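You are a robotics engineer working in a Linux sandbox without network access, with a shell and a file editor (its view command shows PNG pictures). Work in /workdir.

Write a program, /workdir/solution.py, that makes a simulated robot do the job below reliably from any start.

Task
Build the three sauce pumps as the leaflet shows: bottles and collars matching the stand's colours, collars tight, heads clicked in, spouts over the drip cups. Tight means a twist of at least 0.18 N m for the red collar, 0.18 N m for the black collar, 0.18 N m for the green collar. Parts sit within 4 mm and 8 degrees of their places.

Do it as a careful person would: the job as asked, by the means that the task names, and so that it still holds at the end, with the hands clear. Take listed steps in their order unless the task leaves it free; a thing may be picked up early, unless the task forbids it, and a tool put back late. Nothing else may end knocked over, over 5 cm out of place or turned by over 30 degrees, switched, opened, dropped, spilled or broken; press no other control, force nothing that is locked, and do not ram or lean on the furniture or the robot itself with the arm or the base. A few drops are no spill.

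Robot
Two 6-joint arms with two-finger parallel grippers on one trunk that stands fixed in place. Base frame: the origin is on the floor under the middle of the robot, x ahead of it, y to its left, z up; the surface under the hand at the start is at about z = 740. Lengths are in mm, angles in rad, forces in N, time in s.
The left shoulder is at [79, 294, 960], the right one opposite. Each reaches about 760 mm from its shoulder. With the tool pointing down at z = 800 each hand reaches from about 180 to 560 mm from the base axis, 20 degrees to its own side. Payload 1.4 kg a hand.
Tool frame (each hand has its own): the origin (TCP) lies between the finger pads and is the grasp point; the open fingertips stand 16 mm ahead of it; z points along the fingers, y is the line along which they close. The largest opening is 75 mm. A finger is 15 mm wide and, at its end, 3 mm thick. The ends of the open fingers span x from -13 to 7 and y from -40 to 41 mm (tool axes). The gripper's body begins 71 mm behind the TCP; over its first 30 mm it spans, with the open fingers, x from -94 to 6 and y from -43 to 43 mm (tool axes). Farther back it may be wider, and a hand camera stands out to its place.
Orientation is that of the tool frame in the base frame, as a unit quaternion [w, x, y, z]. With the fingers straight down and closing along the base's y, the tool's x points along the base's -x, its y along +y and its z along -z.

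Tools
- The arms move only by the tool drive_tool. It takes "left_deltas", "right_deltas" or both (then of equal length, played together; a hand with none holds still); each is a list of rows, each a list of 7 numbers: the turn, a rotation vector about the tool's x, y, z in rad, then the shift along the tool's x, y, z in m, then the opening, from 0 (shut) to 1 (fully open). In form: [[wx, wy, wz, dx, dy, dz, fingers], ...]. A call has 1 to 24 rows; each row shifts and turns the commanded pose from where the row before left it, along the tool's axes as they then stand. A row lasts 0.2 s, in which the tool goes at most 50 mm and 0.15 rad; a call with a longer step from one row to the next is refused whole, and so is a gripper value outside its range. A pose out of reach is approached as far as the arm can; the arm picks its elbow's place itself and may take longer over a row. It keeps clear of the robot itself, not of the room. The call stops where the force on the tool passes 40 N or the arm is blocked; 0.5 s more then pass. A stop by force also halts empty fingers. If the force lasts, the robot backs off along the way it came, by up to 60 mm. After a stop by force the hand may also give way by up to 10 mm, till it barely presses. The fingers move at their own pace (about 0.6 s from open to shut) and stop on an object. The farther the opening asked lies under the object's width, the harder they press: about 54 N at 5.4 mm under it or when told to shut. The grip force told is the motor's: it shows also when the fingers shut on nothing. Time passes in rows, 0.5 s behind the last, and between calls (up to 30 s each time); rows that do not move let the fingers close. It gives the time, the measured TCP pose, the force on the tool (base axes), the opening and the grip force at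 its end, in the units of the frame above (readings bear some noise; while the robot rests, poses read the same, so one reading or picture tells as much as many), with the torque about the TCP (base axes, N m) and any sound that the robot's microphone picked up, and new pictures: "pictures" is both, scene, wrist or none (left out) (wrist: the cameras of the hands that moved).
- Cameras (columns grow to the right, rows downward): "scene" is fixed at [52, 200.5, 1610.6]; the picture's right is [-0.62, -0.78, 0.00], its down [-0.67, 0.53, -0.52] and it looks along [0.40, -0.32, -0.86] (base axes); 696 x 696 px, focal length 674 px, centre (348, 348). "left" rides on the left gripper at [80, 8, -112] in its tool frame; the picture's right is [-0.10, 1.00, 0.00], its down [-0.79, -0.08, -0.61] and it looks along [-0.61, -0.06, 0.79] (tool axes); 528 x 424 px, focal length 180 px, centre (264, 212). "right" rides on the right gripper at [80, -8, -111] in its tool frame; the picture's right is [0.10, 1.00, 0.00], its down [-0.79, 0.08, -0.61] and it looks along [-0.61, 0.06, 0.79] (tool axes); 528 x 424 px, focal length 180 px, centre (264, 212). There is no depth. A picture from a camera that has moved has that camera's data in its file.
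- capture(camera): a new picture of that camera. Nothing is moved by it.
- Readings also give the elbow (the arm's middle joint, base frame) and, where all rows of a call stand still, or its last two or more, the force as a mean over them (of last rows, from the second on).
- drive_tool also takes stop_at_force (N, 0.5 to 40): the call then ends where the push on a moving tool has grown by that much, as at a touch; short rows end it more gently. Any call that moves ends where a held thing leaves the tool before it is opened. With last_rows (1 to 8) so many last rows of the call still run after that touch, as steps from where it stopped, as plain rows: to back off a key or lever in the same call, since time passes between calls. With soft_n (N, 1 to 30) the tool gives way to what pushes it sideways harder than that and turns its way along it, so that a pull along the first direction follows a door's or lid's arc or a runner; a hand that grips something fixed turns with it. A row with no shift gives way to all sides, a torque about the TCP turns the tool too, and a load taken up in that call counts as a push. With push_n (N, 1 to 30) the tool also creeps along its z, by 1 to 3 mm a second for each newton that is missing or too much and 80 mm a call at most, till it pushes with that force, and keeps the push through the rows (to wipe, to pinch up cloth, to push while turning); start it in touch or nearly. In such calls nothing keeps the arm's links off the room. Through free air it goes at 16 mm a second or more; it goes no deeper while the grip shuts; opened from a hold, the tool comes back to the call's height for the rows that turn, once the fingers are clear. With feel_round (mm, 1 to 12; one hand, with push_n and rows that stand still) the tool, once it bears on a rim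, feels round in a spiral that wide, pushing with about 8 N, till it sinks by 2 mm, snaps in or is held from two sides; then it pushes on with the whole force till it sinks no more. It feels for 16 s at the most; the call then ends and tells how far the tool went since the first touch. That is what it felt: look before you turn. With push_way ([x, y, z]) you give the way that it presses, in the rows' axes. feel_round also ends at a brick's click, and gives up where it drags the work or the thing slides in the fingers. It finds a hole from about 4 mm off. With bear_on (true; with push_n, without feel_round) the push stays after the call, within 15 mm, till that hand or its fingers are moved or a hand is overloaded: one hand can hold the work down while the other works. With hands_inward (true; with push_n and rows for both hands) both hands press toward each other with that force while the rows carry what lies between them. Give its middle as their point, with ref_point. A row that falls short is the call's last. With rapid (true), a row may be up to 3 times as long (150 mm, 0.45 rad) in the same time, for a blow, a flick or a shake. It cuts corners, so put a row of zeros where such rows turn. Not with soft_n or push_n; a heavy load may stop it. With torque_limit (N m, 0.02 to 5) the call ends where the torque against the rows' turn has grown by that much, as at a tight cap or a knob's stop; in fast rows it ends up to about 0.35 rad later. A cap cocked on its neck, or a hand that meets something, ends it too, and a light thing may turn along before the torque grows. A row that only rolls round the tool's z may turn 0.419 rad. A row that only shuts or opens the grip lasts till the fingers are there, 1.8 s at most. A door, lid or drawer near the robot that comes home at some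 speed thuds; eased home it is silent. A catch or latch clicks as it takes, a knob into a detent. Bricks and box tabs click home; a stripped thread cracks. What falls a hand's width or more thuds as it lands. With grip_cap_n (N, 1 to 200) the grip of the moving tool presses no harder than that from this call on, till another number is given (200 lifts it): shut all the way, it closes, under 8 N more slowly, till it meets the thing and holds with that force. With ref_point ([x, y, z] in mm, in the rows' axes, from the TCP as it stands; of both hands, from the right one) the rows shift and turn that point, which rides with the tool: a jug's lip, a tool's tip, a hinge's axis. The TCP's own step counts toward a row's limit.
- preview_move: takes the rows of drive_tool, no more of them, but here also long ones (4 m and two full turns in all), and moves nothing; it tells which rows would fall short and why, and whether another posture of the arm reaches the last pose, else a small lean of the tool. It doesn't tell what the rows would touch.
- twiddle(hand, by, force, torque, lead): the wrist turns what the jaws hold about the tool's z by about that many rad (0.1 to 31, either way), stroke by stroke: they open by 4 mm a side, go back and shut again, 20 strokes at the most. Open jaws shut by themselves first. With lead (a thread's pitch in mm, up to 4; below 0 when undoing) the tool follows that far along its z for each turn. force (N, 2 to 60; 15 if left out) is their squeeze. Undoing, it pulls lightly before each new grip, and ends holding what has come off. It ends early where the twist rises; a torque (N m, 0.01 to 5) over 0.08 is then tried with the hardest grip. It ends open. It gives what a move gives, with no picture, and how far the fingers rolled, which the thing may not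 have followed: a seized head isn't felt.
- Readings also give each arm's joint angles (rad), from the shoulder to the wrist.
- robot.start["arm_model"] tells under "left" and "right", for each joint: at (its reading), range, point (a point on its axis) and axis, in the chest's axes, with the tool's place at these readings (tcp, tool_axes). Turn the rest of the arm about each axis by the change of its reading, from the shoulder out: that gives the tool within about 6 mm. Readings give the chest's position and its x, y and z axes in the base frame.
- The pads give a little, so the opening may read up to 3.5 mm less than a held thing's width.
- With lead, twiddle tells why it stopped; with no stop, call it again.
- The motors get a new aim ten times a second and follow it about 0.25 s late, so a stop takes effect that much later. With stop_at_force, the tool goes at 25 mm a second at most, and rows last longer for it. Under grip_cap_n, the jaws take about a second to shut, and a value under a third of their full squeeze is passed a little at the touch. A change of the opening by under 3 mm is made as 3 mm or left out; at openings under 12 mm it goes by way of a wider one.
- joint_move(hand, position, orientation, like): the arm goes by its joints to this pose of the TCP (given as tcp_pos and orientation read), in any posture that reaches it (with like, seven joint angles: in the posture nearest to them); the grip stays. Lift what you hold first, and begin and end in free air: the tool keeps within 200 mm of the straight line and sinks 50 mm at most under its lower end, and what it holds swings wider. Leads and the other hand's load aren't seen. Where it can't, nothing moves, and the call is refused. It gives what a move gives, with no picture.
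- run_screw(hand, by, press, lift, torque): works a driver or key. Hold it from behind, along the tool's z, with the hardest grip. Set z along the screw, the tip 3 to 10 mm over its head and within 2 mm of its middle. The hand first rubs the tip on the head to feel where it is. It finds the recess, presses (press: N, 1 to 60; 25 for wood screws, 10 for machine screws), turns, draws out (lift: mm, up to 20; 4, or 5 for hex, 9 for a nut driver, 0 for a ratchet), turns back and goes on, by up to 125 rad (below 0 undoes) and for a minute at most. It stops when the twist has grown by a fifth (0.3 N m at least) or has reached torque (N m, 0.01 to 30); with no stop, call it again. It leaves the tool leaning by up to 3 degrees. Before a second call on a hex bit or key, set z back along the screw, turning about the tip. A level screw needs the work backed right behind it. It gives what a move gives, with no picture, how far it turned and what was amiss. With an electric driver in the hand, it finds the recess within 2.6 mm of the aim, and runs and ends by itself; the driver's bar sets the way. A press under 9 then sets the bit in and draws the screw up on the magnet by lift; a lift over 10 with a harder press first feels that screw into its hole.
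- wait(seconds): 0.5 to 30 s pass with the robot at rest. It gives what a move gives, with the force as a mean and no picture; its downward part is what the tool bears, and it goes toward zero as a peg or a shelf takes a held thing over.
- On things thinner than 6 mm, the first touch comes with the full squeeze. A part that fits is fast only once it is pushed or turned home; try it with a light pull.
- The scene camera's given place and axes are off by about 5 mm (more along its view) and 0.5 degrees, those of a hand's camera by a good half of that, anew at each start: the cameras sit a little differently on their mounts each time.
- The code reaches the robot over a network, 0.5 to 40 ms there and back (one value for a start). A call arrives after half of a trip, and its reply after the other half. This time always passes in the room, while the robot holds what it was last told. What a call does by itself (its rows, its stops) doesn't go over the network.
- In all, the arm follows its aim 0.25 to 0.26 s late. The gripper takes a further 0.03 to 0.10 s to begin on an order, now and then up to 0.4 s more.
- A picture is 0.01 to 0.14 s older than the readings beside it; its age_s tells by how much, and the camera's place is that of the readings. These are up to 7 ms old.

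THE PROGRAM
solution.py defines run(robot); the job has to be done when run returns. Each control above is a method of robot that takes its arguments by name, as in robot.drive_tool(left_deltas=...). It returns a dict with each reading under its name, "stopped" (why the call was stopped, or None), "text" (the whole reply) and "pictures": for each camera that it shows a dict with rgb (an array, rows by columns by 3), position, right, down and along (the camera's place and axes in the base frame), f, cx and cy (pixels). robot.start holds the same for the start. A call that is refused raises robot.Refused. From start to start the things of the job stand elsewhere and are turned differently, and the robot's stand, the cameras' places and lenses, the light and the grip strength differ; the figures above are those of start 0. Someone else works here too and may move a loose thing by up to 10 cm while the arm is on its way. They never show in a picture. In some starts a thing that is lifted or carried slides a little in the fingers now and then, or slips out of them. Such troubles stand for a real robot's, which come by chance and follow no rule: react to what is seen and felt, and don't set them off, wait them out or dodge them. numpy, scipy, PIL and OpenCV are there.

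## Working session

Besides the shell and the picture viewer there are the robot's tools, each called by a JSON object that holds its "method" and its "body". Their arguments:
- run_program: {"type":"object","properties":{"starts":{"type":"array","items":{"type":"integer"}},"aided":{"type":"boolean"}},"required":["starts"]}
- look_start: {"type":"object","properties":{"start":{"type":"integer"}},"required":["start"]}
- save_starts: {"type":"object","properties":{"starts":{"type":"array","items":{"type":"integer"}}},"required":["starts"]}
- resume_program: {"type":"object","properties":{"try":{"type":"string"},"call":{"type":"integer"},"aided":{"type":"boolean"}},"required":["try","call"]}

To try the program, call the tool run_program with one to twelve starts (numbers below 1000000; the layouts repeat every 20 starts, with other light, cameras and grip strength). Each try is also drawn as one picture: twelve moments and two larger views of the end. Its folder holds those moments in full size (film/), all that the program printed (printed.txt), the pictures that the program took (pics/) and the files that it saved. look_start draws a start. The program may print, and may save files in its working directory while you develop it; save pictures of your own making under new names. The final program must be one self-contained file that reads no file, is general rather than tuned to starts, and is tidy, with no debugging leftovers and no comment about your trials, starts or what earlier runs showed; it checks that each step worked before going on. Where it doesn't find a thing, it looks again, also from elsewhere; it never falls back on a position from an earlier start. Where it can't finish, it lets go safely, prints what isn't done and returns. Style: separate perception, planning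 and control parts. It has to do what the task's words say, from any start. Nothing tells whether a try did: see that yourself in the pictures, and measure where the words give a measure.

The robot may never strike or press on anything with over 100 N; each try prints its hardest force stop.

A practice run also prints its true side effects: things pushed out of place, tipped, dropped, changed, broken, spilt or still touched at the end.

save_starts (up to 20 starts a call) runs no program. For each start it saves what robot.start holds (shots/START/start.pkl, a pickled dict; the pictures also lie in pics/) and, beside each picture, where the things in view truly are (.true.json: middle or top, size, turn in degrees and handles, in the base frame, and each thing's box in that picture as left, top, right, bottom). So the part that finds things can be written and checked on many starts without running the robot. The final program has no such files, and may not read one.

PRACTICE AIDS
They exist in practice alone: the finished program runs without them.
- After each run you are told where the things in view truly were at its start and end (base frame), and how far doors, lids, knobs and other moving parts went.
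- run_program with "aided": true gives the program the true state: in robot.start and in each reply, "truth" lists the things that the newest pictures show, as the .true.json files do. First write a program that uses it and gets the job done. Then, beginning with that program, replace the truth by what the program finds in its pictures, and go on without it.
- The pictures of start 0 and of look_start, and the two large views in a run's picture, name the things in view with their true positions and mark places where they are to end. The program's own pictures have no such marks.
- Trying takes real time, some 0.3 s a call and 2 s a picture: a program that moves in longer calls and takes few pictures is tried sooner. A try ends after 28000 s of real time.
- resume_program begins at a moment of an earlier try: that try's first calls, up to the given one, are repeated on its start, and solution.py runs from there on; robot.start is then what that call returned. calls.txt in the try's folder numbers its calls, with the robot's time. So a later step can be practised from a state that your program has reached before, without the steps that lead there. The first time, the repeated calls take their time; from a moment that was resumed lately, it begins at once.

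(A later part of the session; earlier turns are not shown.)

```bash
cd /workdir; cat src/f_detect.py; cat src/dbg.py 2>/dev/null || cat dev/dbg.py
```

```text
from e_world import *

# ======================================================================================================================
# Perception: finding the loose things
# ======================================================================================================================


STAR = np.array([way for way in itertools.product((-1, 0, 1), repeat=3) if any(way)], float)


def ramp(value, low, high):
    return np.clip((value - low) / (high - low), 0, 1)


def blurred(image, sigma):
    return cv2.GaussianBlur(np.asarray(image, np.float32), (0, 0), sigma)


def find_leaflet(views):
    """The leaflet as a body, from the step in brightness along its outline; None if it does not show."""
    t = np.linspace(-0.92, 0.92, 12)
    u, v = np.r_[t, t, -1 + 0 * t, 1 + 0 * t], np.r_[0 * t, 1 + 0 * t, 0.5 + t / 2, 0.5 + t / 2]
    outward = np.repeat([[0, -1], [0, 1], [-1, 0], [1, 0]], len(t), 0) / (LEAFLET_HALF, LEAFLET_LENGTH)
    pairs = np.vstack([leaflet_face(*(np.c_[u, v] + way * outward).T) for way in (-8, 8)])
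    paper = []
    for view in views:
        level = cv2.morphologyEx(np.log(view.balanced().min(-1) + 10), cv2.MORPH_CLOSE, np.ones((5, 5)))
        paper.append(np.where(view.covered(view.robot + FIXTURE, 3), np.nan, blurred(level, 1)).astype(np.float32))

    def score(places):
        points, total = apply(upright(np.c_[places[:, :2], np.full(len(places), TABLE_Z)], places[:, 2]), pairs), 0
        for view, level in zip(views, paper):
            pixels, depth = view.project(points)
            inner, outer = np.split(np.where(view.inside(pixels, depth), sample(level, pixels), np.nan), 2, 1)
            total = total + np.nansum(np.clip(inner - outer, -0.05, 0.15), 1)
        return total

    grid = np.stack(np.meshgrid(np.arange(140.0, 320, 8), np.arange(-330.0, 331, 8), np.arange(-0.5, 0.51, 0.04)), -1)
    grid = grid.reshape(-1, 3)
    best = grid[np.concatenate([score(part) for part in np.array_split(grid, 8)]).argmax()]
    leaflet = Body(leaflet_shape(), upright((best[0], best[1], TABLE_Z), best[2]))
    fit = fit_body(views, leaflet, FIXTURE, np.diag(np.r_[3e-4, 3e-4, 0.03, 8, 8, 0.1] ** 2), (5, 3, 1.5, 1))
    return Body(leaflet.shape, fit.pose) if fit.support > 0.4 and fit.count > 40 else None


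def render(view, bodies, step=2):
    """Depth and material of these bodies and the table, at every step-th pixel."""
    rows, columns = np.mgrid[:view.size[1] // step, :view.size[0] // step]
    rays = view.rays(np.c_[columns.ravel(), rows.ravel()] * step + (step - 1) / 2)
    covered = view.covered(bodies, 1)[::step, ::step][:rows.shape[0], :rows.shape[1]].ravel()
    depth, material = np.full(len(rays), np.inf), np.zeros(len(rays), int)
    depth[covered], material[covered], _ = first_hits(bodies, view.eye, rays[covered])
    return depth.reshape(rows.shape), material.reshape(rows.shape)


def local_level(image, weight, sigma):
    """The smooth level of an image among the weighted pixels; small things that stand out are left out of it."""
    small, weight = (cv2.resize(a.astype(np.float32), None, fx=0.25, fy=0.25, interpolation=cv2.INTER_AREA)
                     for a in (image * weight, weight))
    small, trust = small / np.maximum(weight, 1e-6), weight
    for tolerance in (0.12, 0.06, 0.04):
        level = blurred(small * trust, sigma / 4) / np.maximum(blurred(trust, sigma / 4), 1e-6)
        trust = weight / (1 + ((small - level) / tolerance) ** 4)
    return cv2.resize(level, image.shape[::-1], interpolation=cv2.INTER_LINEAR)


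class Evidence:
    """For each material and each pixel of a view: whether a part of it shows there (-1 to 1), and how much that says."""

    def __init__(self, view, bodies):
        self.view = view
        depth, behind = render(view, bodies)
        self.depth, self.behind = (cv2.resize(a, tuple(view.size), interpolation=cv2.INTER_NEAREST)
                                   for a in (np.minimum(depth, 1e4).astype(np.float32), behind.astype(np.uint8)))
        self.free = ~view.covered(view.robot, 3)
        self.on_table = self.depth > 9e3
        red, green, blue = cv2.split(np.log(blurred(view.balanced(), 0.7) + 6))
        self.warm, self.yellow, light = red - green, green - blue, (red + green + blue) / 3
        board = (self.behind == BROWN) & self.free & (np.abs(self.warm - 0.3) < 0.15)
        self.light = light - (np.percentile(light[board], 70) if board.sum() > 300 else 4.6)
        self.neutral = 1 - ramp(np.hypot(self.warm, self.yellow), 0.14, 0.26)

    def near(self, mask, pixels):
        return cv2.dilate(mask.astype(np.uint8), np.ones((2 * pixels + 1,) * 2, np.uint8)) > 0

    def _coloured(self, material):
        if material == YELLOW:
            return ramp(self.yellow, 0.45, 0.7) * (1 - ramp(self.warm, 0.45, 0.6)) * ramp(self.warm, -0.1, 0.05)
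        return ramp(self.warm, 0.5, 0.75) if material == RED else ramp(-self.warm, 0.15, 0.35)

    def _black(self):
        share = (1 - ramp(np.hypot(self.warm, self.yellow) + 0.12 * self.light, 0.12, 0.24)) * ramp(-self.light, -0.1, 0.3)
        return share, np.where((self.behind == GREY) & ~self.on_table & (share > 0.3), 0.1, 1)

    def _white(self):
        table = self.on_table & self.free & (self.neutral > 0.5) & (self.light > -0.1)
        tint = self.warm + self.yellow
        stands_out = self.light - local_level(self.light, table, 14) + tint - local_level(tint, table, 20)
        on_board = self.neutral * ramp(self.light, -0.25, 0.1)
        share = np.where(self.on_table, self.neutral * (0.3 * ramp(np.abs(stands_out), 0.03, 0.1) +
                                                        0.7 * ramp(stands_out, 0.03, 0.12)), on_board)
        unclear = self.near(self.on_table, 1) & self.near(~self.on_table, 1) | (self.behind == GREY) & ~self.on_table
        return share, np.where(unclear & (self.neutral > 0.5), 0, np.where(self.on_table, 0.6, 1))

    def _coil(self):
        level = self.view.balanced().mean(-1)
        speckle = blurred(np.abs(level - cv2.medianBlur(level, 5)), 1.0)
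        plain = self.free & ((self.behind == BROWN) | self.on_table)
        speckle = speckle / max(np.median(speckle[plain]), 0.25)
        borders = cv2.morphologyEx(self.behind, cv2.MORPH_GRADIENT, np.ones((5, 5), np.uint8)) > 0
        greyer = 1 - ramp(self.warm + self.yellow, 0.25, 0.5)
        share = np.where(self.on_table, 1, greyer) * ramp(speckle, 1.4, 3.2)
        return share, np.where((borders | ~plain) & (share > 0.3), 0.03, 1)

    def votes(self, material):
        """Weighted vote, weight and depth of what is known, as the channels of one image."""
        if material in (RED, GREEN, YELLOW):
            share, weight = self._coloured(material), 1.0
        else:
            share, weight = {BLACK: self._black, WHITE: self._white, COIL: self._coil}[material]()
        unclear = self.near(self.behind == material, 1) | self.near((self.behind == PAPER) | (self.behind == UNKNOWN), 3)
        weight = weight * self.free * np.where(unclear, share < 0.3, 1)
        weight = weight * (1 - 0.7 * sum(self._coloured(m) for m in (RED, GREEN, YELLOW) if m != material).clip(0, 1))
        return cv2.merge([np.asarray(a, np.float32) for a in ((2 * share - 1) * weight, weight, self.depth)])


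def vote(evidence, images, points):
    """How much the views agree that a table of points lies within parts, from -1 to 1."""
    total = np.zeros(points.shape[:-1] + (2,), np.float32)
    for seen, image in zip(evidence, images):
        view = seen.view
        local = cv2.transform(points, inverse(view.pose)[:3].astype(np.float32))
        depth = np.maximum(local[..., 2], 1)
        pixels = local[..., :2] * (np.float32(view.focal) / depth)[..., None] + view.centre.astype(np.float32)
        found = cv2.remap(image, pixels, None, cv2.INTER_NEAREST)
        sharpness = (depth > 15) * (depth < found[..., 2] + 3) / (1 + (depth / np.float32(1.6 * view.focal)) ** 2)
        total += found[..., :2] * sharpness[..., None]
    return total[..., 0] / (total[..., 1] + 0.35)


class Cloud:
    """The votes of some views for one material, on a grid over a part of the room."""

    def __init__(self, evidence, material, low, high, step):
        self.low, self.step = np.asarray(low, float), step
        self.points = np.stack(np.meshgrid(*[np.arange(a, b, step, dtype=np.float32) for a, b in zip(low, high)],
                                           indexing="ij"), -1)
        table = self.points.reshape(len(self.points), -1, 3)
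        self.values = vote(evidence, [seen.votes(material) for seen in evidence], table).reshape(self.points.shape[:3])

    def at(self, points):
        places = np.moveaxis((points - self.low) / self.step, -1, 0)
        return ndimage.map_coordinates(self.values, places, order=1, cval=-1.0)

    def clear(self, body, margin):
        """Takes the votes out of and around a body."""
        corners = (apply(body.pose, body.shape.corners) - self.low) / self.step
        block = tuple(slice(max(int(a) - 3, 0), max(int(b) + 4, 0)) for a, b in zip(corners.min(0), corners.max(0)))
        values = self.values[block]
        distance = body.distance(self.points[block].reshape(-1, 3), margin + 1).reshape(values.shape)
        values[distance < margin] = np.minimum(values[distance < margin], 0)
        values[distance < -1.5] = -1

    def peaks(self, size, count):
        smooth = ndimage.gaussian_filter(self.values, 0.45 * size / self.step, mode="constant", cval=-1)
        found = np.nonzero((smooth == ndimage.maximum_filter(smooth, 5)) & (smooth > 0.02))
        return self.points[found][np.argsort(-smooth[found])[:count]].astype(float)

    def likeness(self, kind, poses):
        """How well a part at each pose fills the votes, stands out from them, and could lie still."""
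        filled = self.at(apply(poses, kind.core)).mean(-1) - np.maximum(self.at(apply(poses, kind.halo)), 0).mean(-1)
        resting = np.exp(40 * (kind.nearest_rest(poses)[..., 2] - 1))
        resting = resting * np.where(poses[..., 2, 2] > 0.9, 2 if kind.stands else 1, 1)
        return filled + 0.08 * resting - 0.02 * np.clip(np.abs(kind.hover(poses)) - 1, 0, 8)

    def matches(self, kind, peak, random):
        """The few poses about a peak at which a part of this kind is most likely, with their likeness."""
        turns = Rotation.random(400 if kind.turns == 0 else 1500, random).as_matrix()
        poses = frame(turns, peak - turns @ kind.anchor)
        poses = np.concatenate([poses, shift(-kind.hover(poses)[:, None] * EZ) @ poses])
        poses, found = poses[np.argsort(-self.likeness(kind, poses))[:200]], []
        while len(poses) and len(found) < 4:
            pose = poses[0]
            unlike = poses[:, :3, 2] @ pose[:3, 2] < 0.7
            poses = poses[unlike | (poses[:, :3, 0] @ pose[:3, 0] < 0.7) & (kind.turns == 1)]
            for scale in 0.75 ** np.arange(9):
                steps = np.vstack([np.zeros(6), random.normal(size=(50, 6))]) * scale * np.repeat([0.22, 5], 3)
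                trials = pose @ shift(kind.anchor) @ frame(rot(steps[:, :3]), steps[:, 3:]) @ shift(-kind.anchor)
                likeness = self.likeness(kind, trials)
                pose = trials[likeness.argmax()]
            found.append((likeness.max(), kind, pose))
        return found


def find_heaps(world, views, low, high):
    """Bodies about what is coloured and too big to be a part, such as a cloth."""
    scene, heaps = world.bodies(), []
    evidence = [Evidence(view, scene) for view in views]
    clouds = [Cloud(evidence, material, low, high, 8.0) for material in (RED, GREEN, YELLOW)]
    labels, count = ndimage.label(ndimage.binary_opening(np.max([cloud.values for cloud in clouds], 0) > 0.3))
    for points in (clouds[0].points[labels == k + 1] for k in range(count)):
        if len(points) > 800:
            shape, cells = Shape(UNKNOWN), np.floor(points[:, :2] / 64)
            for cell in np.unique(cells, axis=0):
                inside = points[(cells == cell).all(1)]
                inside = np.vstack([inside, inside * (1, 1, 0) + TABLE_Z * EZ])
                outer = inside[np.unique((inside @ unit(STAR).T).argmax(0))]
                shape.hull(*[outer + 5 * way for way in np.vstack([np.eye(3), -np.eye(3)])])
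            heaps.append(Body(shape.finish(), np.eye(4)))
    return heaps


def best_views(views, body, count):
    """The views that show the most of a body."""
    def worth(view):
        pixels, depth = view.project(body.middle)
        shown = view.inside(pixels, depth, -30) and len(Edges(view, [body], FIXTURE + [body]))
        return shown * view.focal / (abs(depth) + 100)

    worths = np.array([worth(view) for view in views])
    return [views[k] for k in np.argsort(-worths)[:count] if worths[k] > 0]


def laid_to_rest(kind, pose):
    """The nearest pose at which the part lies still on the ground, or stands plumb in a holder."""
    pose = turned(pose, rot_between(kind.nearest_rest(pose), EZ), apply(pose, kind.anchor))
    hover = kind.hover(pose)
    return shift(-hover * EZ) @ pose if hover < 4 else pose


def flipped(kind, pose):
    return turned(pose, rot(np.pi * pose[:3, 0]), apply(pose, kind.shape.centre))


def fit_part(views, part, scene, turn, way, widths):
    """The best fit near the part's pose; one at rest is preferred to a free one that is hardly better."""
    free = fit_body(views, part, scene, spread(turn, way), widths)
    resting = laid_to_rest(part.kind, free.pose)
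    if gap_between(resting, free.pose)[1] > 2.5 * turn:
        return free
    level = fit_body(views, Body(part.shape, resting), scene, np.diag(np.r_[0.004, 0.004, turn, way, way, 0.4] ** 2),
                     widths[-3:])
    level.support += 0.03
    return max(free, level, key=lambda fit: fit.support)


def find_parts(world, views, wanted, low, high):
    """Adds to the world those of the wanted kinds, all of one material, that the views show."""
    scene, random = world.bodies(), np.random.default_rng(0)
    cloud = Cloud([Evidence(view, scene) for view in views], wanted[0].material, low, high, 4.0)
    for body in scene:
        cloud.clear(body, 0)
    wanted, found = list(wanted), []
    groups = [[option for kind in dict.fromkeys(wanted) for option in cloud.matches(kind, peak, random)]
              for peak in cloud.peaks(wanted[0].thickness, 4 + 2 * len(wanted))]
    while wanted and groups:
        groups = [sorted(((cloud.likeness(kind, pose), kind, pose) for _, kind, pose in group if kind in wanted),
                         key=lambda option: -option[0]) for group in groups]
        groups = sorted(filter(None, groups), key=lambda group: group[0][0])
        if not groups or groups[-1][0][0] < -0.1:
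            break
        rivals = groups.pop()
        rivals = [option[1:] for option in rivals[:4] if option[0] > rivals[0][0] - 0.25]
        if rivals[0][0].turns != 1:
            kind, pose = rivals[0]
            rivals.append((kind, flipped(kind, pose)))
        near, judged = best_views(views, Part(*rivals[0]), 7), []
        for kind, pose in rivals:
            fit = fit_part(near, Part(kind, pose), scene, 0.2, 4, (3, 1.5, 1, 0.7))
            judged.append((2 * fit.support + cloud.likeness(kind, fit.pose), fit, kind))
        merit, fit, kind = max(judged, key=lambda entry: entry[0])
        part = Part(kind, fit.pose)
        part.debug = (merit, fit.support, fit.count, sorted(round(j[0], 2) for j in judged))  #dbg
        doubts = sum(norm(part.middle - place) < 15 for place in world.doubted)
        if merit > 0.95 + 0.15 * doubts and fit.support > 0.3:
            found.append(part)
            wanted.remove(kind)
            scene.append(part)
            cloud.clear(part, 6)
        else:  #dbg
            world.rejected.append(part)  #dbg
    world.parts += found
    for part in found: P('  found', part.kind, part.middle, 'up', part.pose[2, 2], np.array(part.debug[:2]) * 10, tell_truth(part))  #dbg


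def find_missing(world, views, low, high, names=tuple(FITTINGS)):
    """Adds to the world the missing parts, of these names, that the views show between two corners."""
    for name in ("bottle", "drip cup", "collar", "tube", "spring"):
        missing = [kind for kind in world.missing() if kind.name in names]
        missing = [kind for kind in missing if kind.name == name or (name, kind) == ("tube", HEAD)]
        for material in dict.fromkeys(kind.material for kind in missing):
            find_parts(world, views, [kind for kind in missing if kind.material == material], low, high)
"debug helpers for runs"
import pickle,time,os,sys,json
import numpy as np, cv2
np.set_printoptions(precision=1,suppress=True,linewidth=220)
STATE=dict(out=None,calls=0,time=0,n=0)
def P(*a):
    if STATE['out'] is None: STATE['out']=open('out.txt','a')
    print(f"[{STATE['calls']:4d} {STATE['time']:5.0f}s cpu{time.process_time():4.0f}]",*[round(float(x),2) if isinstance(x,(float,np.floating)) else x for x in a],file=STATE['out'],flush=True)
class Counting:
    def __init__(s,robot): s._r=robot; s.last=robot.start; s.truths=[(0,robot.start['truth'])] if robot.start.get('truth') else []; STATE['robot']=s
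    def __getattr__(s,k):
        v=getattr(s._r,k)
        if not callable(v) or k=='Refused': return v
        def f(**kw):
            STATE['calls']+=1; r=v(**kw); STATE['time']=r.get('time',STATE['time'])
            if k=='capture' and r.get('truth'): s.truths=s.truths[-25:]+[(STATE['calls'],r['truth'])]
            if k!='capture':
                s.last=r
                with open('replies.txt','a') as o: print(STATE['calls'],k,{a:b for a,b in kw.items() if 'deltas' not in a},'|',' '.join(l for l in r['text'].split('\n') if not l.startswith(('left_','right_','chest','time'))),file=o)
            return r
        return f
def snap(view,bodies,scene,tag,centre=None,half=70,sc=4):
    from dv import draw,around
    os.makedirs('dbg',exist_ok=True); STATE['n']+=1
    box=around(view,centre,half) if centre is not None else None
    im=draw(view,bodies,scene,sc=sc if box else 1.2,box=box,gamma=.75,r=14)
    cv2.putText(im,f"{STATE['calls']} {tag}",(4,16),0,.5,(255,255,0),1,cv2.LINE_AA)
    cv2.imwrite(f"dbg/{STATE['calls']:04d}_{STATE['n']:03d}_{tag.replace(' ','_')}.jpg",im[...,::-1])
D6=np.repeat([57.3,1],3)
def start_number():
    import re; m=re.search(r'start(\d+)',os.getcwd()); return int(m.group(1)) if m else 0
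def describe(h):
    t=h.tool; return f"{h.arm.name[0]}({t[0,3]:.0f},{t[1,3]:.0f},{t[2,3]:.0f} w{h.width:.0f} tilt{np.degrees(np.arccos(-t[2,2])):.0f})"
def tell_truth(p):
    R=STATE.get('robot')
    if R is None or not R.truths: return ''
    from dv import board0
    B=board0(start_number()); T=[(c,t) for c,L in R.truths for t in L if p.kind.name.split()[-1] in t['name'] and p.kind.colour in t['name']]
    last=[x for x in T if x[0]==R.truths[-1][0] and np.linalg.norm(x[1]['centre']-B-p.middle)<25]
    c,t=min(last or T[::-1],key=lambda x:np.linalg.norm(x[1]['centre']-B-p.middle),default=(0,None))
    return '' if t is None else f"| true-est {np.array(t['centre'])-B-p.middle} tilt {t['tilt']} (est {np.degrees(np.arccos(np.clip(p.pose[2,2],-1,1))):.0f}) yaw {t.get('yaw')} age {STATE['calls']-c}"
def kinds():
    import b_models as m
    return {str(k):k for k in m.KIT}
def checkpoint(job,task):
    import b_models as m
    K=kinds()
    class Pk(pickle.Pickler):
        def persistent_id(s,o):
            if isinstance(o,m.Kind): return ('k',str(o))
            if isinstance(o,m.Shape):
                for n,k in K.items():
                    if k.shape is o: return ('s',n)
                for n,k in enumerate([*m.GRIPPER.fingers,m.GRIPPER.palm,m.GRIPPER.camera]):
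                    if k is o: return ('g',n)
            if isinstance(o,Counting): return ('r','')
    job.control.reply={k:v for k,v in job.control.reply.items() if k!='pictures'}
    os.makedirs('cp',exist_ok=True)
    import gzip
    with gzip.open(f"cp/{STATE['calls']}.pkl",'wb',compresslevel=1) as f: Pk(f).dump((job,STATE['calls']))
def restore(path,R=None):
    import b_models as m, gzip
    K=kinds()
    class U(pickle.Unpickler):
        def persistent_load(s,i): return R if i[0]=='r' else K[i[1]] if i[0]=='k' else K[i[1]].shape if i[0]=='s' else [*m.GRIPPER.fingers,m.GRIPPER.palm,m.GRIPPER.camera][i[1]]
    job,STATE['calls']=U(gzip.open(path,'rb')).load(); return job
```

```bash
cd /workdir; cat src/c_kinematics.py; cat dev/plan.py; cat dev/mk.py; ls dev
```

```text
from b_models import *

# ======================================================================================================================
# Kinematics, and the difference between an arm's readings and where it truly is
# ======================================================================================================================

JOINT_LOW = np.array([-2.583, -1.536, 0.035, -1.536, 0.035, -2.059])
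JOINT_HIGH = np.array([3.019, 2.059, 3.054, 1.536, 3.107, 2.059])
UPPER_ARM, FOREARM, WRIST_LINK, ELBOW_SET, SHOULDER_SET = 264.0, 252.25, 74.0, np.arctan2(60, 245), 20.0
LEAST_BEND = 0.35
WRIST_IN_TOOL = np.array([-44.0, 0.0, -166.29])

# The robot keeps these balls on its hand, as point and radius, off its chassis and the columns under its shoulders.
HAND_BALLS = np.array([[0, 0, 0, 44], [88, 0, -120, 28], [-44, 0, -80, 86], [*WRIST_IN_TOOL, 50]])
CHASSIS_CORNER, COLUMN_RADIUS, COLUMN_TOP = np.array([160.0, 420.0, 850.0]), 55.0, 1005.0


def step_pose(pose, step, pivot):
    """The pose after a small turn step[:3] about the pivot and a shift step[3:]."""
    return shift(step[3:]) @ turned(pose, rot(step[:3]), pivot)


def pose_step(a, b):
    """The turn about a's origin and the shift that take pose a to pose b."""
    turn = rotvec(b[..., :3, :3] @ np.swapaxes(a[..., :3, :3], -1, -2))
    return np.concatenate([turn, b[..., :3, 3] - a[..., :3, 3]], -1)


class Chain:
    """One arm as its readings describe it, in the robot's base frame. side is 1 for left and -1 for right."""

    def __init__(self, side):
        self.side, self.root = side, np.array([60.0, 300.0 * side, 960.0])

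    def joints_at(self, q):
        """Shoulder, elbow, the wrist's first joint and its middle, and the axes of the link between the last two."""
        pitch = np.cumsum(q[..., 1:4], -1) - (0, ELBOW_SET, 0)
        lengths = np.array([UPPER_ARM, FOREARM, WRIST_LINK])
        out, up = (np.concatenate([np.zeros_like(pitch[..., :1]), np.cumsum(lengths * f(pitch), -1)], -1)
                   for f in (np.sin, np.cos))
        plane = rot_about(EZ, -self.side * q[..., 0])
        points = self.root + (SHOULDER_SET + out[..., None]) * plane[..., None, :, 0] + up[..., None] * EZ
        return points, plane @ rot_about(EY, pitch[..., 2])

    def forward(self, q):
        points, link = self.joints_at(q)
        axes = link @ rot_about(EX, -self.side * (q[..., 4] - np.pi / 2)) @ rot_about(EZ, -self.side * q[..., 5])
        return frame(axes, points[..., 3, :] - axes @ WRIST_IN_TOOL)

    def inverse(self, pose):
        """Joint angles for tool poses, and how far the arm is from being stretched out."""
        wrist = apply(pose, WRIST_IN_TOOL) - self.root
        azimuth = heading(wrist)
        axes = rot_about(EZ, -azimuth) @ pose[..., :3, :3]
        pitch = np.arctan2(axes[..., 0, 2], axes[..., 2, 2]) % (2 * np.pi)
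        out = norm(wrist[..., :2]) - SHOULDER_SET - WRIST_LINK * np.sin(pitch)
        up = wrist[..., 2] - WRIST_LINK * np.cos(pitch)
        bend = np.arccos(np.clip((out ** 2 + up ** 2 - UPPER_ARM ** 2 - FOREARM ** 2) / (2 * UPPER_ARM * FOREARM), -1, 1))
        shoulder = np.arctan2(out, up) - np.arctan2(FOREARM * np.sin(bend), UPPER_ARM + FOREARM * np.cos(bend))
        q = np.stack([-self.side * azimuth, shoulder, bend + ELBOW_SET, pitch - shoulder - bend - ELBOW_SET,
                      np.pi / 2 + self.side * np.arcsin(np.clip(axes[..., 1, 2], -1, 1)),
                      -self.side * np.arctan2(axes[..., 1, 0], axes[..., 1, 1])], -1)
        return q, UPPER_ARM + FOREARM - np.hypot(out, up)

    def body_room(self, tools):
        """How far the hand is from being stopped by the robot's own body."""
        balls = apply(tools, HAND_BALLS[:, :3])
        chassis = np.stack([balls[..., 0], np.abs(balls[..., 1]), balls[..., 2]], -1) - CHASSIS_CORNER
        column = np.stack([norm(balls[..., :2] - self.root[:2]) - COLUMN_RADIUS, balls[..., 2] - COLUMN_TOP], -1)
        return (np.minimum(norm(np.maximum(chassis, 0)), norm(np.maximum(column, 0))) - HAND_BALLS[:, 3]).min(-1)

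    def sharpen(self, q, position):
        """Joint readings made to agree with the finer reading of the tool's position."""
        around = self.forward(q + np.vstack([np.zeros(6), np.eye(6) * 1e-4]))[:, :3, 3]
        jacobian = (around[1:] - around[0]).T / 1e-4
        return q + jacobian.T @ np.linalg.solve(jacobian @ jacobian.T + 100 * np.eye(3), position - around[0])

    @staticmethod
    def loads(q):
        """The arm's own weight as it bears on each joint, roughly in N m."""
        pitch = np.cumsum(q[..., 1:4], -1) - (0, ELBOW_SET, 0)
        hand = 1.3 * np.sin(pitch[..., 2]) * (0.4 + 0.6 * np.sin(q[..., 4]))
        elbow = hand + 4.5 * np.sin(pitch[..., 1])
        shoulder = elbow + 8.0 * np.sin(pitch[..., 0])
        return np.stack([0 * hand, shoulder, elbow, hand, 0.7 * np.cos(pitch[..., 2]) * np.cos(q[..., 4]), 0 * hand], -1)


class Calibration:
    """Learns from located pictures where an arm's tool truly is on the board for given readings.

    Its numbers: the robot's pose (6), joint offsets (6), joint give per load (6) and an offset of the tool (6).
    """

    SPREAD = np.r_[[0.015] * 3, [20.0] * 3, [0.05] * 6, [0.002] * 6, [0.004] * 3, [1.5] * 3]
    SCATTER = np.r_[[0.003] * 3, [0.8] * 3]

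    def __init__(self, chain, base_pose):
        self.chain, self.base_guess = chain, base_pose
        self.numbers, self.covariance = np.zeros(len(self.SPREAD)), np.diag(self.SPREAD ** 2)
        self.readings, self.poses, self.weights = [], [], []

    def _base(self, numbers):
        return step_pose(self.base_guess, numbers[:6], apply(self.base_guess, self.chain.root))

    def _true_joints(self, q, numbers):
        return q + numbers[6:12] + numbers[12:18] * self.chain.loads(q)

    def tool(self, q, numbers=None):
        numbers = self.numbers if numbers is None else numbers
        offset = frame(rot(numbers[18:21]), numbers[21:])
        return self._base(numbers) @ self.chain.forward(self._true_joints(q, numbers)) @ offset

    def links(self, q):
        """Shoulder, elbow, the wrist's first joint, its middle and the end of its motor."""
        points, link = self.chain.joints_at(self._true_joints(q, self.numbers))
        points = np.concatenate([points, points[..., 3:, :] - 70 * link[..., None, :, 0]], -2)
        base = self._base(self.numbers)
        return points @ base[:3, :3].T + base[:3, 3]

    def solve(self, pose):
        """The readings for tool poses, and the room that they leave to the arm's limits (below 0: out of reach)."""
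        offset = frame(rot(self.numbers[18:21]), self.numbers[21:])
        true, stretch = self.chain.inverse(inverse(self._base(self.numbers)) @ pose @ inverse(offset))
        q = 2 * true - self._true_joints(true, self.numbers)
        q = q + true - self._true_joints(q, self.numbers)
        room = np.min([np.minimum(a - JOINT_LOW, JOINT_HIGH - a).min(-1) for a in (q, true)], 0)
        bend = np.minimum(q[..., 2], true[..., 2]) - ELBOW_SET
        body = self.chain.body_room(self.chain.forward(q))
        return q, np.min([room, 0.7 * (bend - LEAST_BEND), stretch / 15, body / 100], 0)

    def _jacobian(self, q):
        now = self.tool(q)
        steps = np.diag(self.SPREAD * 1e-3)
        return np.stack([pose_step(now, self.tool(q, self.numbers + s)) / s.sum() for s in steps], -1)

    def doubt(self, q):
        """Covariance of the tool's pose at these readings."""
        jacobian = self._jacobian(q)
        return jacobian @ self.covariance @ jacobian.T + np.diag(self.SCATTER ** 2)

    def move_frame(self, motion):
        self.base_guess, self.poses = motion @ self.base_guess, [motion @ pose for pose in self.poses]

    def learn(self, q, pose, information):
        """Takes in a tool pose that was seen at readings q."""
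        self.readings.append(q)
        self.poses.append(pose)
        self.weights.append(np.linalg.inv(np.linalg.inv(information) + np.diag(self.SCATTER ** 2)))
        q, poses, weights = np.array(self.readings), np.array(self.poses), np.array(self.weights)
        for _ in range(3 if len(q) < 6 else 1):
            miss, jacobian = pose_step(self.tool(q), poses), self._jacobian(q)
            trust = 1 / (1 + np.einsum("ni,nij,nj->n", miss, weights, miss) / 40) if len(q) > 5 else np.ones(len(q))
            weighted = np.swapaxes(jacobian, 1, 2) @ weights * trust[:, None, None]
            self.covariance = np.linalg.inv((weighted @ jacobian).sum(0) + np.diag(self.SPREAD ** -2))
            self.numbers = self.numbers + self.covariance @ (np.einsum("nki,ni->k", weighted, miss)
                                                             - self.numbers / self.SPREAD ** 2)


LINK_RADII = (50.0, 55.0, 42.0, 42.0)
LINK_SHAPES = [link_shape(*size) for size in zip((UPPER_ARM, FOREARM, WRIST_LINK, 70), LINK_RADII)]


class ArmState:
    """What is known of one arm: its readings, its calibration, its camera's mount and what it holds."""

    def __init__(self, name, base_pose):
        self.name, self.side = name, 1 if name == "left" else -1
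        self.chain = Chain(self.side)
        self.model = Calibration(self.chain, base_pose)
        self.q, self.opening = np.zeros(6), MAX_OPENING
        self.mount = np.eye(4)
        self.held, self.site, self.in_hand, self.held_width = None, np.zeros(3), np.eye(4), 0.0
        self.seen_at, self.seen_miss = np.zeros(6), np.zeros(6)

    def miss(self, q):
        """What the calibration missed at the last located picture; that holds for readings near it."""
        return self.seen_miss * np.exp(-0.5 * (norm(q - self.seen_at) / 0.6) ** 2)

    @property
    def tool(self):
        modelled = self.model.tool(self.q)
        return step_pose(modelled, self.miss(self.q), modelled[:3, 3])

    @property
    def root(self):
        return self.model.links(np.zeros(6))[0] - SHOULDER_SET * EX

    def readings_for(self, pose):
        """The joint readings at which the tool truly has this pose."""
        return self.model.solve(step_pose(pose, -self.miss(self.model.solve(pose)[0]), pose[:3, 3]))[0]

    def saw_tool_at(self, pose, information=None):
        if information is not None:
            self.model.learn(self.q, pose, information)
        self.seen_at, self.seen_miss = self.q, pose_step(self.model.tool(self.q), pose)
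        if self.held:
            self.held.pose = pose @ self.in_hand

    def link_bodies(self):
        joints = self.model.links(self.q)
        return [Body(shape, frame(axes_from(b - a, across(b - a)), a))
                for shape, a, b in zip(LINK_SHAPES, joints, joints[1:])]

    def bodies(self):
        return GRIPPER.bodies(self.tool, self.opening) + self.link_bodies()
import sys,os; os.environ['OMP_NUM_THREADS']='1'; sys.path[:0]=['/workdir/src','/workdir/dev']
from m_job import *
import dbg,pickle,time
dbg.STATE['out']=open('/dev/null','w')
KINDS={str(k):k for k in KIT}
def known(s):
    from cache import world
    V=world(s); W=World(V.base_pose); W.arms=V.arms; L=pickle.load(open(f'/workdir/cache/p{s}.pkl','rb')); [setattr(b.shape,"screens",[]) for b in L[-1][1]]; W.obstacles=[Body(b.shape.finish(),b.pose) for b in L[-1][1]]
    W.parts=[Part(KINDS[n],p) for n,p in L[:-1]]
    for a in W.arms: a.q=HOME.copy()
    return W
def run(s):
    W=known(s); out=[]; rng=np.random.default_rng(0)
    foreseen = [Part(kind, upright((POCKET_X, y, FITTINGS[kind.name].seat))) for y in STATION_Y.values() for kind in (BOTTLES["red"], TUBE)]
    for p in sorted(W.loose(),key=lambda p:p.middle[0]):
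        if p.kind.name not in ("drip cup", "bottle") and abs(p.middle[1]) < 220 and p.middle[0] > 0:
            t=time.time(); c=Router(W,p,(),rng,foreseen=foreseen).cost_of_taking()
            if c>5:
                c2,H=Router(W,p,(),rng).aim_at_free_places().plan_taking()
                out.append(f"{s:2d} EARLY {str(p.kind):13s} at {p.middle.round()} up {p.pose[2,2]:.1f} cost {c:.1f} -> {c2:.1f} t {time.time()-t:.1f} "+' '.join(map(dbg.describe,H)))
                if H: p.pose=H[-1].part_pose
    for name in FITTINGS:
        todo=[p for p in W.parts if p.kind.name==name]
        for c in ('red','black','green'):
            ps=[p for p in todo if p.kind.colour in('',c)]
            if not ps or not all(W.stack(name,c)): continue
            p=min(ps,key=lambda p:p.middle[0]-3*p.middle[2]); todo.remove(p); t=time.time()
            G=berths_in_pump(W,p,c); cost,H=Router(W,p,G,rng).plan_taking(); t=time.time()-t
            if cost>(8 if len(sys.argv)!=2 else -1) or t>15: out.append(f"{s:2d} {str(p.kind):13s} at {p.middle.round()} up {p.pose[2,2]:.1f} cost {cost:.1f} t {t:.1f} "+' '.join(map(dbg.describe,H)))
            p.station=c; p.fast=name in('collar','head'); p.pose=G[0].pose; p.pose=seat_of(W,p,c)
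            if p.fast:
                st=plan_stroke(W,p,apply(p.pose,on_axis(9 if name=='collar' else 36.7)),41 if name=='collar' else 28,-4*np.pi if name=='collar' else 0.05)
                if st is None or name=='collar' and abs(st.angle)<1: out.append(f"{s:2d} stroke {name} {c} {st and np.degrees(st.angle)}")
    return '\n'.join(out)
if __name__=='__main__':
    for k in KINDS.values(): grips_of(k)
    from multiprocessing import Pool
    with Pool(2) as P:
        for o in P.imap(run,[int(a) for a in sys.argv[1:]] or range(20)): o and print(o,flush=True)
"""mk.py dev            -> solution.py = one file with debug lines (snapshot of src)
mk.py resume RUN CALL -> the same, starting from a checkpoint
mk.py final          -> the self-contained program"""
import sys,glob,re
mode=sys.argv[1]; out=[]
for k,f in enumerate(sorted(glob.glob('/workdir/src/*.py'))):
    t=open(f).read()
    if k: t=re.sub(r'^from \w+ import \*\n','',t,count=1)
    if mode=='final': t=''.join(l for l in t.splitlines(True) if not l.rstrip().endswith('#dbg'))
    out.append(t.strip('\n')+'\n')
if mode=='final': text='\n\n'.join(out)
else:
    import os,shutil,time
    d=f"/workdir/snap/{time.strftime('%d%H%M%S')}"; os.makedirs(d); [shutil.copy(f,d) for f in glob.glob('/workdir/src/*.py')]
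    text=f"import sys,os; os.environ['OMP_NUM_THREADS']='1'; sys.path[:0]=['{d}','/workdir/dev']\nimport m_job,dbg,traceback,cv2\ncv2.setNumThreads(1)\n"
    body="m_job.run(R)" if mode=='dev' else f"dbg.restore('{glob.glob(f'/workdir/runs/{sys.argv[2]}*')[0]}/cp/{sys.argv[3]}.pkl',R).{sys.argv[4] if len(sys.argv)>4 else 'complete()'}"
    text+=f"def run(robot):\n    R=dbg.Counting(robot)\n    try: {body}\n    except Exception: dbg.P(traceback.format_exc()); raise\n    dbg.P('END')\n"
open(sys.argv[2] if mode=='final' and len(sys.argv)>2 else '/workdir/solution.py','w').write(text)
__pycache__
arcs.py
body.py
body2.py
cache.py
dbg.py
det.py
dims.py
dv.py
ed.py
exp.py
fingers.py
fit0.py
fit1.py
g1.pkl
g2.pkl
g3.pkl
g4.pkl
kin0.py
mk.py
mont.py
plan.py
replay.py
show.py
t.py
```

```bash
cd /workdir; for s in 1 2 5 12; do echo "== $s"; grep -E "ENTERED|on rim|depth says|DOWN|TASK (collar|spring|head).*place" runs/034_start$s/out.txt | grep -A40 "TASK collar" | cut -c1-150 | grep -v "^--" | awk '{ $2="";$3=""; print }' | sed 's/| true-est//; s/tilt.*//' | head -48; done
```

```text
== 1
[   cpu 57] TASK collar green place
[   cpu 59] ENTERED 9.68 of 16.9 aimed [0. 0. 0.]  [-142.84 414.33 -114.22] 
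[   cpu 59] DOWN 18.06 of 16.9
[   cpu 61] TASK collar black place
[   cpu 64] ENTERED 2.57 of 16.9 aimed [0. 0. 0.]  [-1.15 1.51 8.67] 
[   cpu 64] on rim at [ 0.84 -0.49 -1.88]
[   cpu 64] depth says 0.78
[   cpu 64] ENTERED 9.64 of 16.9 aimed [-0. 0.6 0. ]  [-0.36 0.31 14.74] 
[   cpu 64] DOWN 14.64 of 16.9
[   cpu 66] TASK collar red place
[   cpu 69] ENTERED 12.55 of 16.9 aimed [0. 0. 0.]  [-1.01 -1.81 15.65] 
[   cpu 69] DOWN 13.0 of 16.9
[   cpu 76] TASK spring red place
[   cpu 79] ENTERED -0.17 of 16.0 aimed [0. 0. 0.]  [-0.17 -1.72 3.94] 
[   cpu 79] on rim at [-1.16 2.29 0.11]
[   cpu 79] depth says -0.01
[   cpu 79] ENTERED -0.18 of 16.0 aimed [0. 0. 0.]  [ 1.23 -2.02 1.93] 
[   cpu 79] on rim at [-1.51 0.6 0.05]
[   cpu 79] ENTERED 0.24 of 16.0 aimed [0. 0. 0.]  [ 2.06 -2.06 1.35] 
[   cpu 79] on rim at [-1.09 0.07 -0.37]
[   cpu 80] ENTERED -0.21 of 16.0 aimed [0. 0. 0.]  [ 1.45 -2.55 3.9 ] 
[   cpu 80] on rim at [-1.15 2.16 0.11]
[   cpu 80] ENTERED 0.21 of 16.0 aimed [0. 0. 0.]  [ 2.26 -1.63 2.32] 
[   cpu 80] on rim at [-1.32 0.02 -0.31]
[   cpu 80] ENTERED 0.05 of 16.0 aimed [ 0.2 -0. 0. ]  [ 1.92 -3.03 2.16] 
[   cpu 80] on rim at [-1.31 -0.11 -0.22]
[   cpu 81] ENTERED 0.06 of 16.0 aimed [ 0.2 -0. 0. ]  [ 1.78 -0.69 0.17] 
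[   cpu 81] on rim at [-1.88 0.56 -0.15]
[   cpu 81] ENTERED 0.07 of 16.0 aimed [ 0.2 -0. 0. ]  [ 1.98 -0.98 2.17] 
[   cpu 81] on rim at [-0.24 1.18 -0.11]
[   cpu 81] ENTERED 0.64 of 16.0 aimed [ 0.2 -0.2 0. ]  [ 1.11 -0.73 1.74] 
[   cpu 81] on rim at [-0.42 -0.88 -0.71]
[   cpu 82] ENTERED -0.29 of 16.0 aimed [ 0.2 -0. 0. ]  [ 1.76 -1.1 -0.18] 
[   cpu 82] on rim at [0.37 0.38 0.16]
[   cpu 82] ENTERED -0.11 of 16.0 aimed [ 0.2 -0.2 0. ]  [ 0.71 -1.88 2.99] 
[   cpu 82] on rim at [ 0.7 1.12 -0.04]
[   cpu 82] ENTERED 0.18 of 16.0 aimed [ 0.2 -0.2 0. ]  [ 1.39 -0.61 3.29] 
[   cpu 82] on rim at [-0.35 1.91 -0.26]
[   cpu 83] ENTERED 0.2 of 16.0 aimed [ 0.2 -0.2 0. ]  [ 1.95 -0.89 2.31] 
[   cpu 83] on rim at [ 0.6 0.45 -0.33]
[   cpu 83] ENTERED 0.47 of 16.0 aimed [ 0.2 -0.4 0. ]  [ 2.67 -1.29 3.58] 
[   cpu 83] on rim at [ 0.19 -0.77 -0.61]
[   cpu 83] TASK spring red place
[   cpu 84] ENTERED -0.6 of 16.0 aimed [0. 0. 0.]  [ 0.83 -1.06 3.51] 
[   cpu 84] on rim at [-1.5 2.1 0.52]
[   cpu 84] depth says -0.03
[   cpu 84] ENTERED -0.21 of 16.0 aimed [0. 0. 0.]  [ 1.72 -1.59 -0.11] 
[   cpu 84] on rim at [-0.41 0.46 0.1 ]
== 2
[   cpu 70] TASK collar green place
[   cpu 73] ENTERED 0.52 of 16.9 aimed [0. 0. 0.]  [ -71.52 395.42 -123.38] 
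[   cpu 73] on rim at [ 0.39 1.4 -0.24]
[   cpu 73] depth says 0.84
[   cpu 73] ENTERED 9.29 of 16.9 aimed [0. 0. 0.]
[   cpu 73] DOWN 18.04 of 16.9
[   cpu 75] TASK collar black place
[   cpu 77] ENTERED 16.82 of 16.9 aimed [0. 0. 0.]  [-0.2 0.42 19.92] 
[   cpu 77] DOWN 17.58 of 16.9
[   cpu 80] TASK collar red place
[   cpu 81] ENTERED 12.18 of 16.9 aimed [0. 0. 0.]  [ 0.74 -1.21 16.28] 
[   cpu 81] DOWN 18.41 of 16.9
[   cpu 83] TASK spring red place
[   cpu 86] ENTERED 3.04 of 16.0 aimed [0. 0. 0.]  [-0.96 -0.87 11.15] 
[   cpu 86] on rim at [-0.73 -0.87 -2.96]
[   cpu 86] ENTERED 14.73 of 16.0 aimed [0. 0. 0.]  [ 0.05 -1.42 21.83] 
[   cpu 86] DOWN 19.93 of 16.0
[   cpu 87] TASK spring black place
[   cpu 91] ENTERED 12.03 of 16.0 aimed [0. 0. 0.]  [-2.39 -0.11 21.14] 
[   cpu 91] DOWN 19.93 of 16.0
[   cpu 92] TASK spring green place
[   cpu 96] ENTERED 9.18 of 16.0 aimed [0. 0. 0.]  [-0.19 0.17 13.28] 
[   cpu 96] DOWN 18.2 of 16.0
[   cpu 96] TASK head red place
[   cpu 100] ENTERED 18.98 of 22.9 aimed [0. 0. 0.]  [ 1.2 1.86 22.85] 
[   cpu 100] DOWN 24.47 of 22.9
[   cpu 105] TASK head black place
[   cpu 108] ENTERED 17.71 of 22.9 aimed [0. 0. 0.]  [10.09 94.7 -7.44] 
[   cpu 108] DOWN 23.55 of 22.9
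[   cpu 113] TASK head green place
[   cpu 115] ENTERED -1.73 of 22.9 aimed [0. 0. 0.]  [-1.09 1.67 1. ] 
[   cpu 115] on rim at [1.14 1.94 1.74]
[   cpu 115] ENTERED 14.97 of 22.9 aimed [0. 0. 0.]  [-0.19 2.41 14.77] 
[   cpu 115] DOWN 23.01 of 22.9
[   cpu 118] TASK head green place
[1032   126] TASK head green place
[1077   135] TASK head green place
[1105   137] ENTERED -9.58 of 22.9 aimed [0. 0. 0.]  [-4.44 3.03 0.05] 
[1106   137] on rim at [ 1.64 -3.59 9.58]
[1116   138] ENTERED -10.76 of 22.9 aimed [0. 0. 0.]  [-8.3 1.48 0.15] 
[1117   138] on rim at [-1.91 -0.77 10.76]
[1127   138] ENTERED -9.23 of 22.9 aimed [0. 0. 0.]  [-6.22 -1.29 2.08] 
[1128   138] on rim at [-1.07 -2.81 9.12]
[1138   138] ENTERED -9.98 of 22.9 aimed [0. 0. 0.]  [-7.07 0.83 1.61] 
[1139   138] on rim at [4.12 4.78 9.98]
[1149   139] ENTERED -12.78 of 22.9 aimed [0. 0. 0.]  [-16.49 -5.77 -1.29] 
[1150   139] on rim at [-11.13 -0.51 12.78]
[1160   139] ENTERED -9.1 of 22.9 aimed [0. 0. 0.]  [-4.58 -0.06 2.3 ] 
== 5
[   cpu 67] TASK collar green place
[   cpu 69] ENTERED 14.55 of 16.9 aimed [0. 0. 0.]  [ 0.28 -0.56 22.65] 
[   cpu 69] DOWN 19.02 of 16.9
[   cpu 71] TASK collar black place
[   cpu 75] ENTERED 10.33 of 16.9 aimed [0. 0. 0.]  [ 1.04 0.16 14.43] 
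[   cpu 75] DOWN 17.53 of 16.9
[   cpu 77] TASK collar red place
[   cpu 80] ENTERED 9.82 of 16.9 aimed [0. 0. 0.]  [ 1.6 1.59 17.92] 
[   cpu 80] DOWN 13.79 of 16.9
[   cpu 81] TASK spring red place
[   cpu 85] ENTERED 11.76 of 16.0 aimed [0. 0. 0.]  [-1.19 0.83 18.86] 
[   cpu 85] DOWN 20.72 of 16.0
[   cpu 86] TASK spring black place
[   cpu 88] ENTERED 8.7 of 16.0 aimed [0. 0. 0.]  [-0.84 1.52 13.8 ] 
[   cpu 88] DOWN 20.25 of 16.0
[   cpu 89] TASK spring green place
[   cpu 93] ENTERED 12.08 of 16.0 aimed [0. 0. 0.]  [-1.68 -0.27 17.19] 
[   cpu 93] DOWN 20.05 of 16.0
[   cpu 93] TASK head red place
[   cpu 98] ENTERED 17.34 of 22.9 aimed [0. 0. 0.]  [ 1.06 1.42 23.39] 
[   cpu 98] DOWN 24.9 of 22.9
[   cpu 103] TASK head black place
[   cpu 107] ENTERED 16.84 of 22.9 aimed [0. 0. 0.]  [-0.09 0.66 22.78] 
[   cpu 107] DOWN 25.52 of 22.9
[   cpu 110] TASK head black place
[   cpu 114] TASK head green place
[   cpu 116] ENTERED 9.14 of 22.9 aimed [0. 0. 0.]  [ 1.46 1.55 10.75] 
[   cpu 116] DOWN 22.63 of 22.9
[1064   125] TASK head black place
[1116   132] ENTERED 17.33 of 22.9 aimed [0. 0. 0.]  [15.64 57.54 -7.83] 
[1117   132] DOWN 31.13 of 22.9
== 12
[   cpu 68] TASK collar green place
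[   cpu 70] ENTERED 10.79 of 16.9 aimed [0. 0. 0.]  [ -83.71 384.53 -113.11] 
[   cpu 70] DOWN 12.78 of 16.9
[   cpu 75] TASK collar black place
[   cpu 77] ENTERED 14.16 of 16.9 aimed [0. 0. 0.]  [-1.18 -0.22 18.26] 
[   cpu 77] DOWN 18.42 of 16.9
[   cpu 80] TASK collar red place
[   cpu 81] ENTERED 17.63 of 16.9 aimed [0. 0. 0.]  [-1.22 0.02 22.73] 
[   cpu 81] DOWN 18.89 of 16.9
```

```bash
cd /workdir; awk '$0 ~ /TASK spring red place/ && !f {f=1} f' runs/034_start1/out.txt | head -75 | cut -c1-190
```

```text
[ 723   938s cpu  76] TASK spring red place
[ 723   938s cpu  77] PLAN take spring [-147.47  -96.18   18.27] 2.02 r(-146,-92,38 w14 tilt30) r(55,76,159 w14 tilt30)
[ 727   944s cpu  77]   look r 341 0.61 [-0.09 -0.37  0.16  0.07  0.61 -0.66]
[ 727   944s cpu  77]   refit spring [-0.02  0.06 -0.   -0.17 -0.32 -0.19] 46 0.7
[ 727   944s cpu  77]   truth | true-est [-0.36  0.5  -0.07] tilt 0 (est 0) yaw 150.0 age 0
[ 730   947s cpu  77]   look r 247 0.59 [-0.02 -0.11  0.03 -0.2  -0.44 -0.28]
[ 730   947s cpu  77]   refit spring [ 1.09  0.76  0.   -0.41  0.11 -0.  ] 21 0.69
[ 730   947s cpu  77]   at grip [ 1.06  0.81  0.14 -1.07 -0.27  2.14] [-1.4 -0.3  1.6]
[ 733   950s cpu  77]   shut 12.8 13.7 23.7
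[ 734   950s cpu  77]   look r 247 0.58 [ 0.09 -0.06 -0.17  0.01 -0.76 -0.11]
[ 734   950s cpu  77]   in hand spring [-0.3  -0.5  -0.18 -0.29  0.1  -0.2 ]
[ 736   952s cpu  77]   look r 381 0.61 [-0.18  0.06 -0.08 -0.07  0.18 -0.89]
[ 736   952s cpu  78]   slip? 24 0.4 23 0.51 0.8
[ 736   952s cpu  78] PLAN leave spring [-149.17  -96.06   60.57] 1.6 r(55,76,159 w14 tilt31)
[ 739   959s cpu  78]   look r 571 0.81 [ 0.04  0.06  0.03 -0.54  0.47  0.4 ]
[ 739   959s cpu  78]   slip? 23 0.7 24 0.83 3.92
[ 739   959s cpu  78]   in hand spring [ 0.04 -6.02  0.03 -0.75 -0.27 -0.49]
[ 739   959s cpu  78]   in hand spring [ 0.07 -0.01  0.05  0.07 -0.06  0.05]
[ 739   959s cpu  78] PLAN leave spring [ 57.17  79.24 170.87] 1.54 r(56,76,158 w14 tilt37)
[ 741   960s cpu  78]   look r 526 0.81 [-0.12 -0.02  0.05 -0.32  0.83 -0.27]
[ 741   960s cpu  78]   slip? 25 0.72 23 0.76 1.04
[ 743   962s cpu  78]   look r 333 0.86 [ 0.01 -0.08  0.05  0.09  0.57  0.21]
[ 743   962s cpu  78]   steer [ 0.33 -0.28 -0.04] 83 0.78
[ 743   962s cpu  78]   seated red bottle [0.08 0.13 0.03] 23 0.91
[ 743   962s cpu  78]   seated red collar [0.12 0.25 0.05] 22 0.64
[ 743   962s cpu  78]   seated tube [-0.04 -0.12  0.13] 39 0.84
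[ 745   963s cpu  78]   steer [-0.24  2.46  0.08] 56 0.81
[ 745   963s cpu  78]   miss [ 0.1  -2.27 -1.9 ] [0.11 0.03]
[ 747   964s cpu  78]   steer [-0.24 -0.09 -0.01] 46 0.75
[ 747   964s cpu  78]   miss [ 0.46 -0.18 -0.65] [0.1  0.17]
[ 749   965s cpu  78]   steer [0.52 0.22 0.03] 57 0.73
[ 749   965s cpu  78]   miss [-0.84 -0.4   0.01] [-0.14  0.15]
[ 751   965s cpu  79]   steer [0.14 0.01 0.01] 58 0.74
[ 751   965s cpu  79]   miss [-1.   -0.42  0.  ] [-0.31  0.08]
[ 752   968s cpu  79]   sink 8 5.04 [ 1.49 -0.48  3.61]
[ 752   968s cpu  79]   ENTERED -0.17 of 16.0 aimed [0. 0. 0.] | true-est [-0.17 -1.72  3.94] tilt 8 (est 3) yaw -12.0 age 1
[ 753   968s cpu  79]   steer [-0.23  1.92  0.07] 47 0.58
[ 753   968s cpu  79]   on rim at [-1.16  2.29  0.11]
[ 753   968s cpu  79]   slip? 25 0.84 23 0.86 0.67
[ 753   968s cpu  79]   depth says -0.01
[ 756   969s cpu  79]   steer [-0.06 -3.14 -0.13] 52 0.68
[ 756   969s cpu  79]   miss [ 0.2   1.35 -1.8 ] [0.04 0.52]
[ 758   970s cpu  79]   steer [ 0.21 -0.9  -0.02] 51 0.75
[ 758   970s cpu  79]   miss [-1.04  1.36 -1.3 ] [0.27 0.59]
[ 760   971s cpu  79]   steer [ 0.48 -1.23 -0.01] 54 0.75
[ 760   971s cpu  79]   miss [-1.04  1.82 -0.97] [0.21 0.5 ]
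[ 762   972s cpu  79]   steer [-0.14 -0.57 -0.02] 51 0.74
[ 762   972s cpu  79]   miss [-0.34  1.27  0.08] [0.07 0.44]
[ 763   974s cpu  79]   sink 7 3.54 [ 0.72 -0.03  3.08]
[ 763   974s cpu  79]   ENTERED -0.18 of 16.0 aimed [0. 0. 0.] | true-est [ 1.23 -2.02  1.93] tilt 8 (est 1) yaw -12.0 age 1
[ 764   974s cpu  79]   steer [0.63 3.83 0.13] 56 0.57
[ 764   974s cpu  79]   on rim at [-1.51  0.6   0.05]
[ 764   974s cpu  79]   slip? 26 0.86 24 0.87 0.67
[ 767   975s cpu  79]   steer [-1.21 -1.28 -0.1 ] 42 0.82
[ 767   975s cpu  79]   miss [ 1.28 -0.12 -0.49] [-0.05  0.48]
[ 769   976s cpu  79]   steer [0.43 0.2  0.02] 46 0.72
[ 769   976s cpu  79]   miss [ 0.51  0.48 -0.01] [0.02 0.59]
[ 771   977s cpu  79]   steer [ 0.44 -2.43 -0.08] 52 0.77
[ 771   977s cpu  79]   miss [-1.03  1.76 -0.77] [0.24 0.12]
[ 773   978s cpu  79]   steer [ 0.35 -0.37  0.  ] 59 0.72
[ 773   978s cpu  79]   miss [-1.08  0.56 -0.96] [0.16 0.23]
[ 774   980s cpu  79]   sink 7 2.93 [-0.42  0.    3.74]
[ 774   980s cpu  79]   ENTERED 0.24 of 16.0 aimed [0. 0. 0.] | true-est [ 2.06 -2.06  1.35] tilt 8 (est 2) yaw -12.0 age 1
[ 775   980s cpu  79]   steer [-0.19  3.62  0.13] 53 0.6
[ 775   980s cpu  79]   on rim at [-1.09  0.07 -0.37]
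[ 775   980s cpu  79]   slip? 25 0.81 23 0.81 1.63
[ 778   981s cpu  79]   steer [-0.66 -0.92 -0.06] 45 0.73
[ 778   981s cpu  79]   miss [ 1.94 -1.1  -0.25] [-0.45  0.58]
[ 780   982s cpu  80]   steer [ 0.22 -0.16 -0.  ] 61 0.81
[ 780   982s cpu  80]   miss [-1.03 -0.05 -2.67] [0.16 0.32]
[ 782   983s cpu  80]   steer [0.18 0.07 0.01] 58 0.77
[ 782   983s cpu  80]   miss [-1.29  0.47 -1.59] [0.08 0.43]
[ 784   984s cpu  80]   steer [ 0.02 -1.41 -0.06] 50 0.78
[ 784   984s cpu  80]   miss [0.4  1.79 1.7 ] [ 0.02 -0.05]
[ 785   986s cpu  80]   sink 8 5.13 [-0.92 -0.23  3.27]
```

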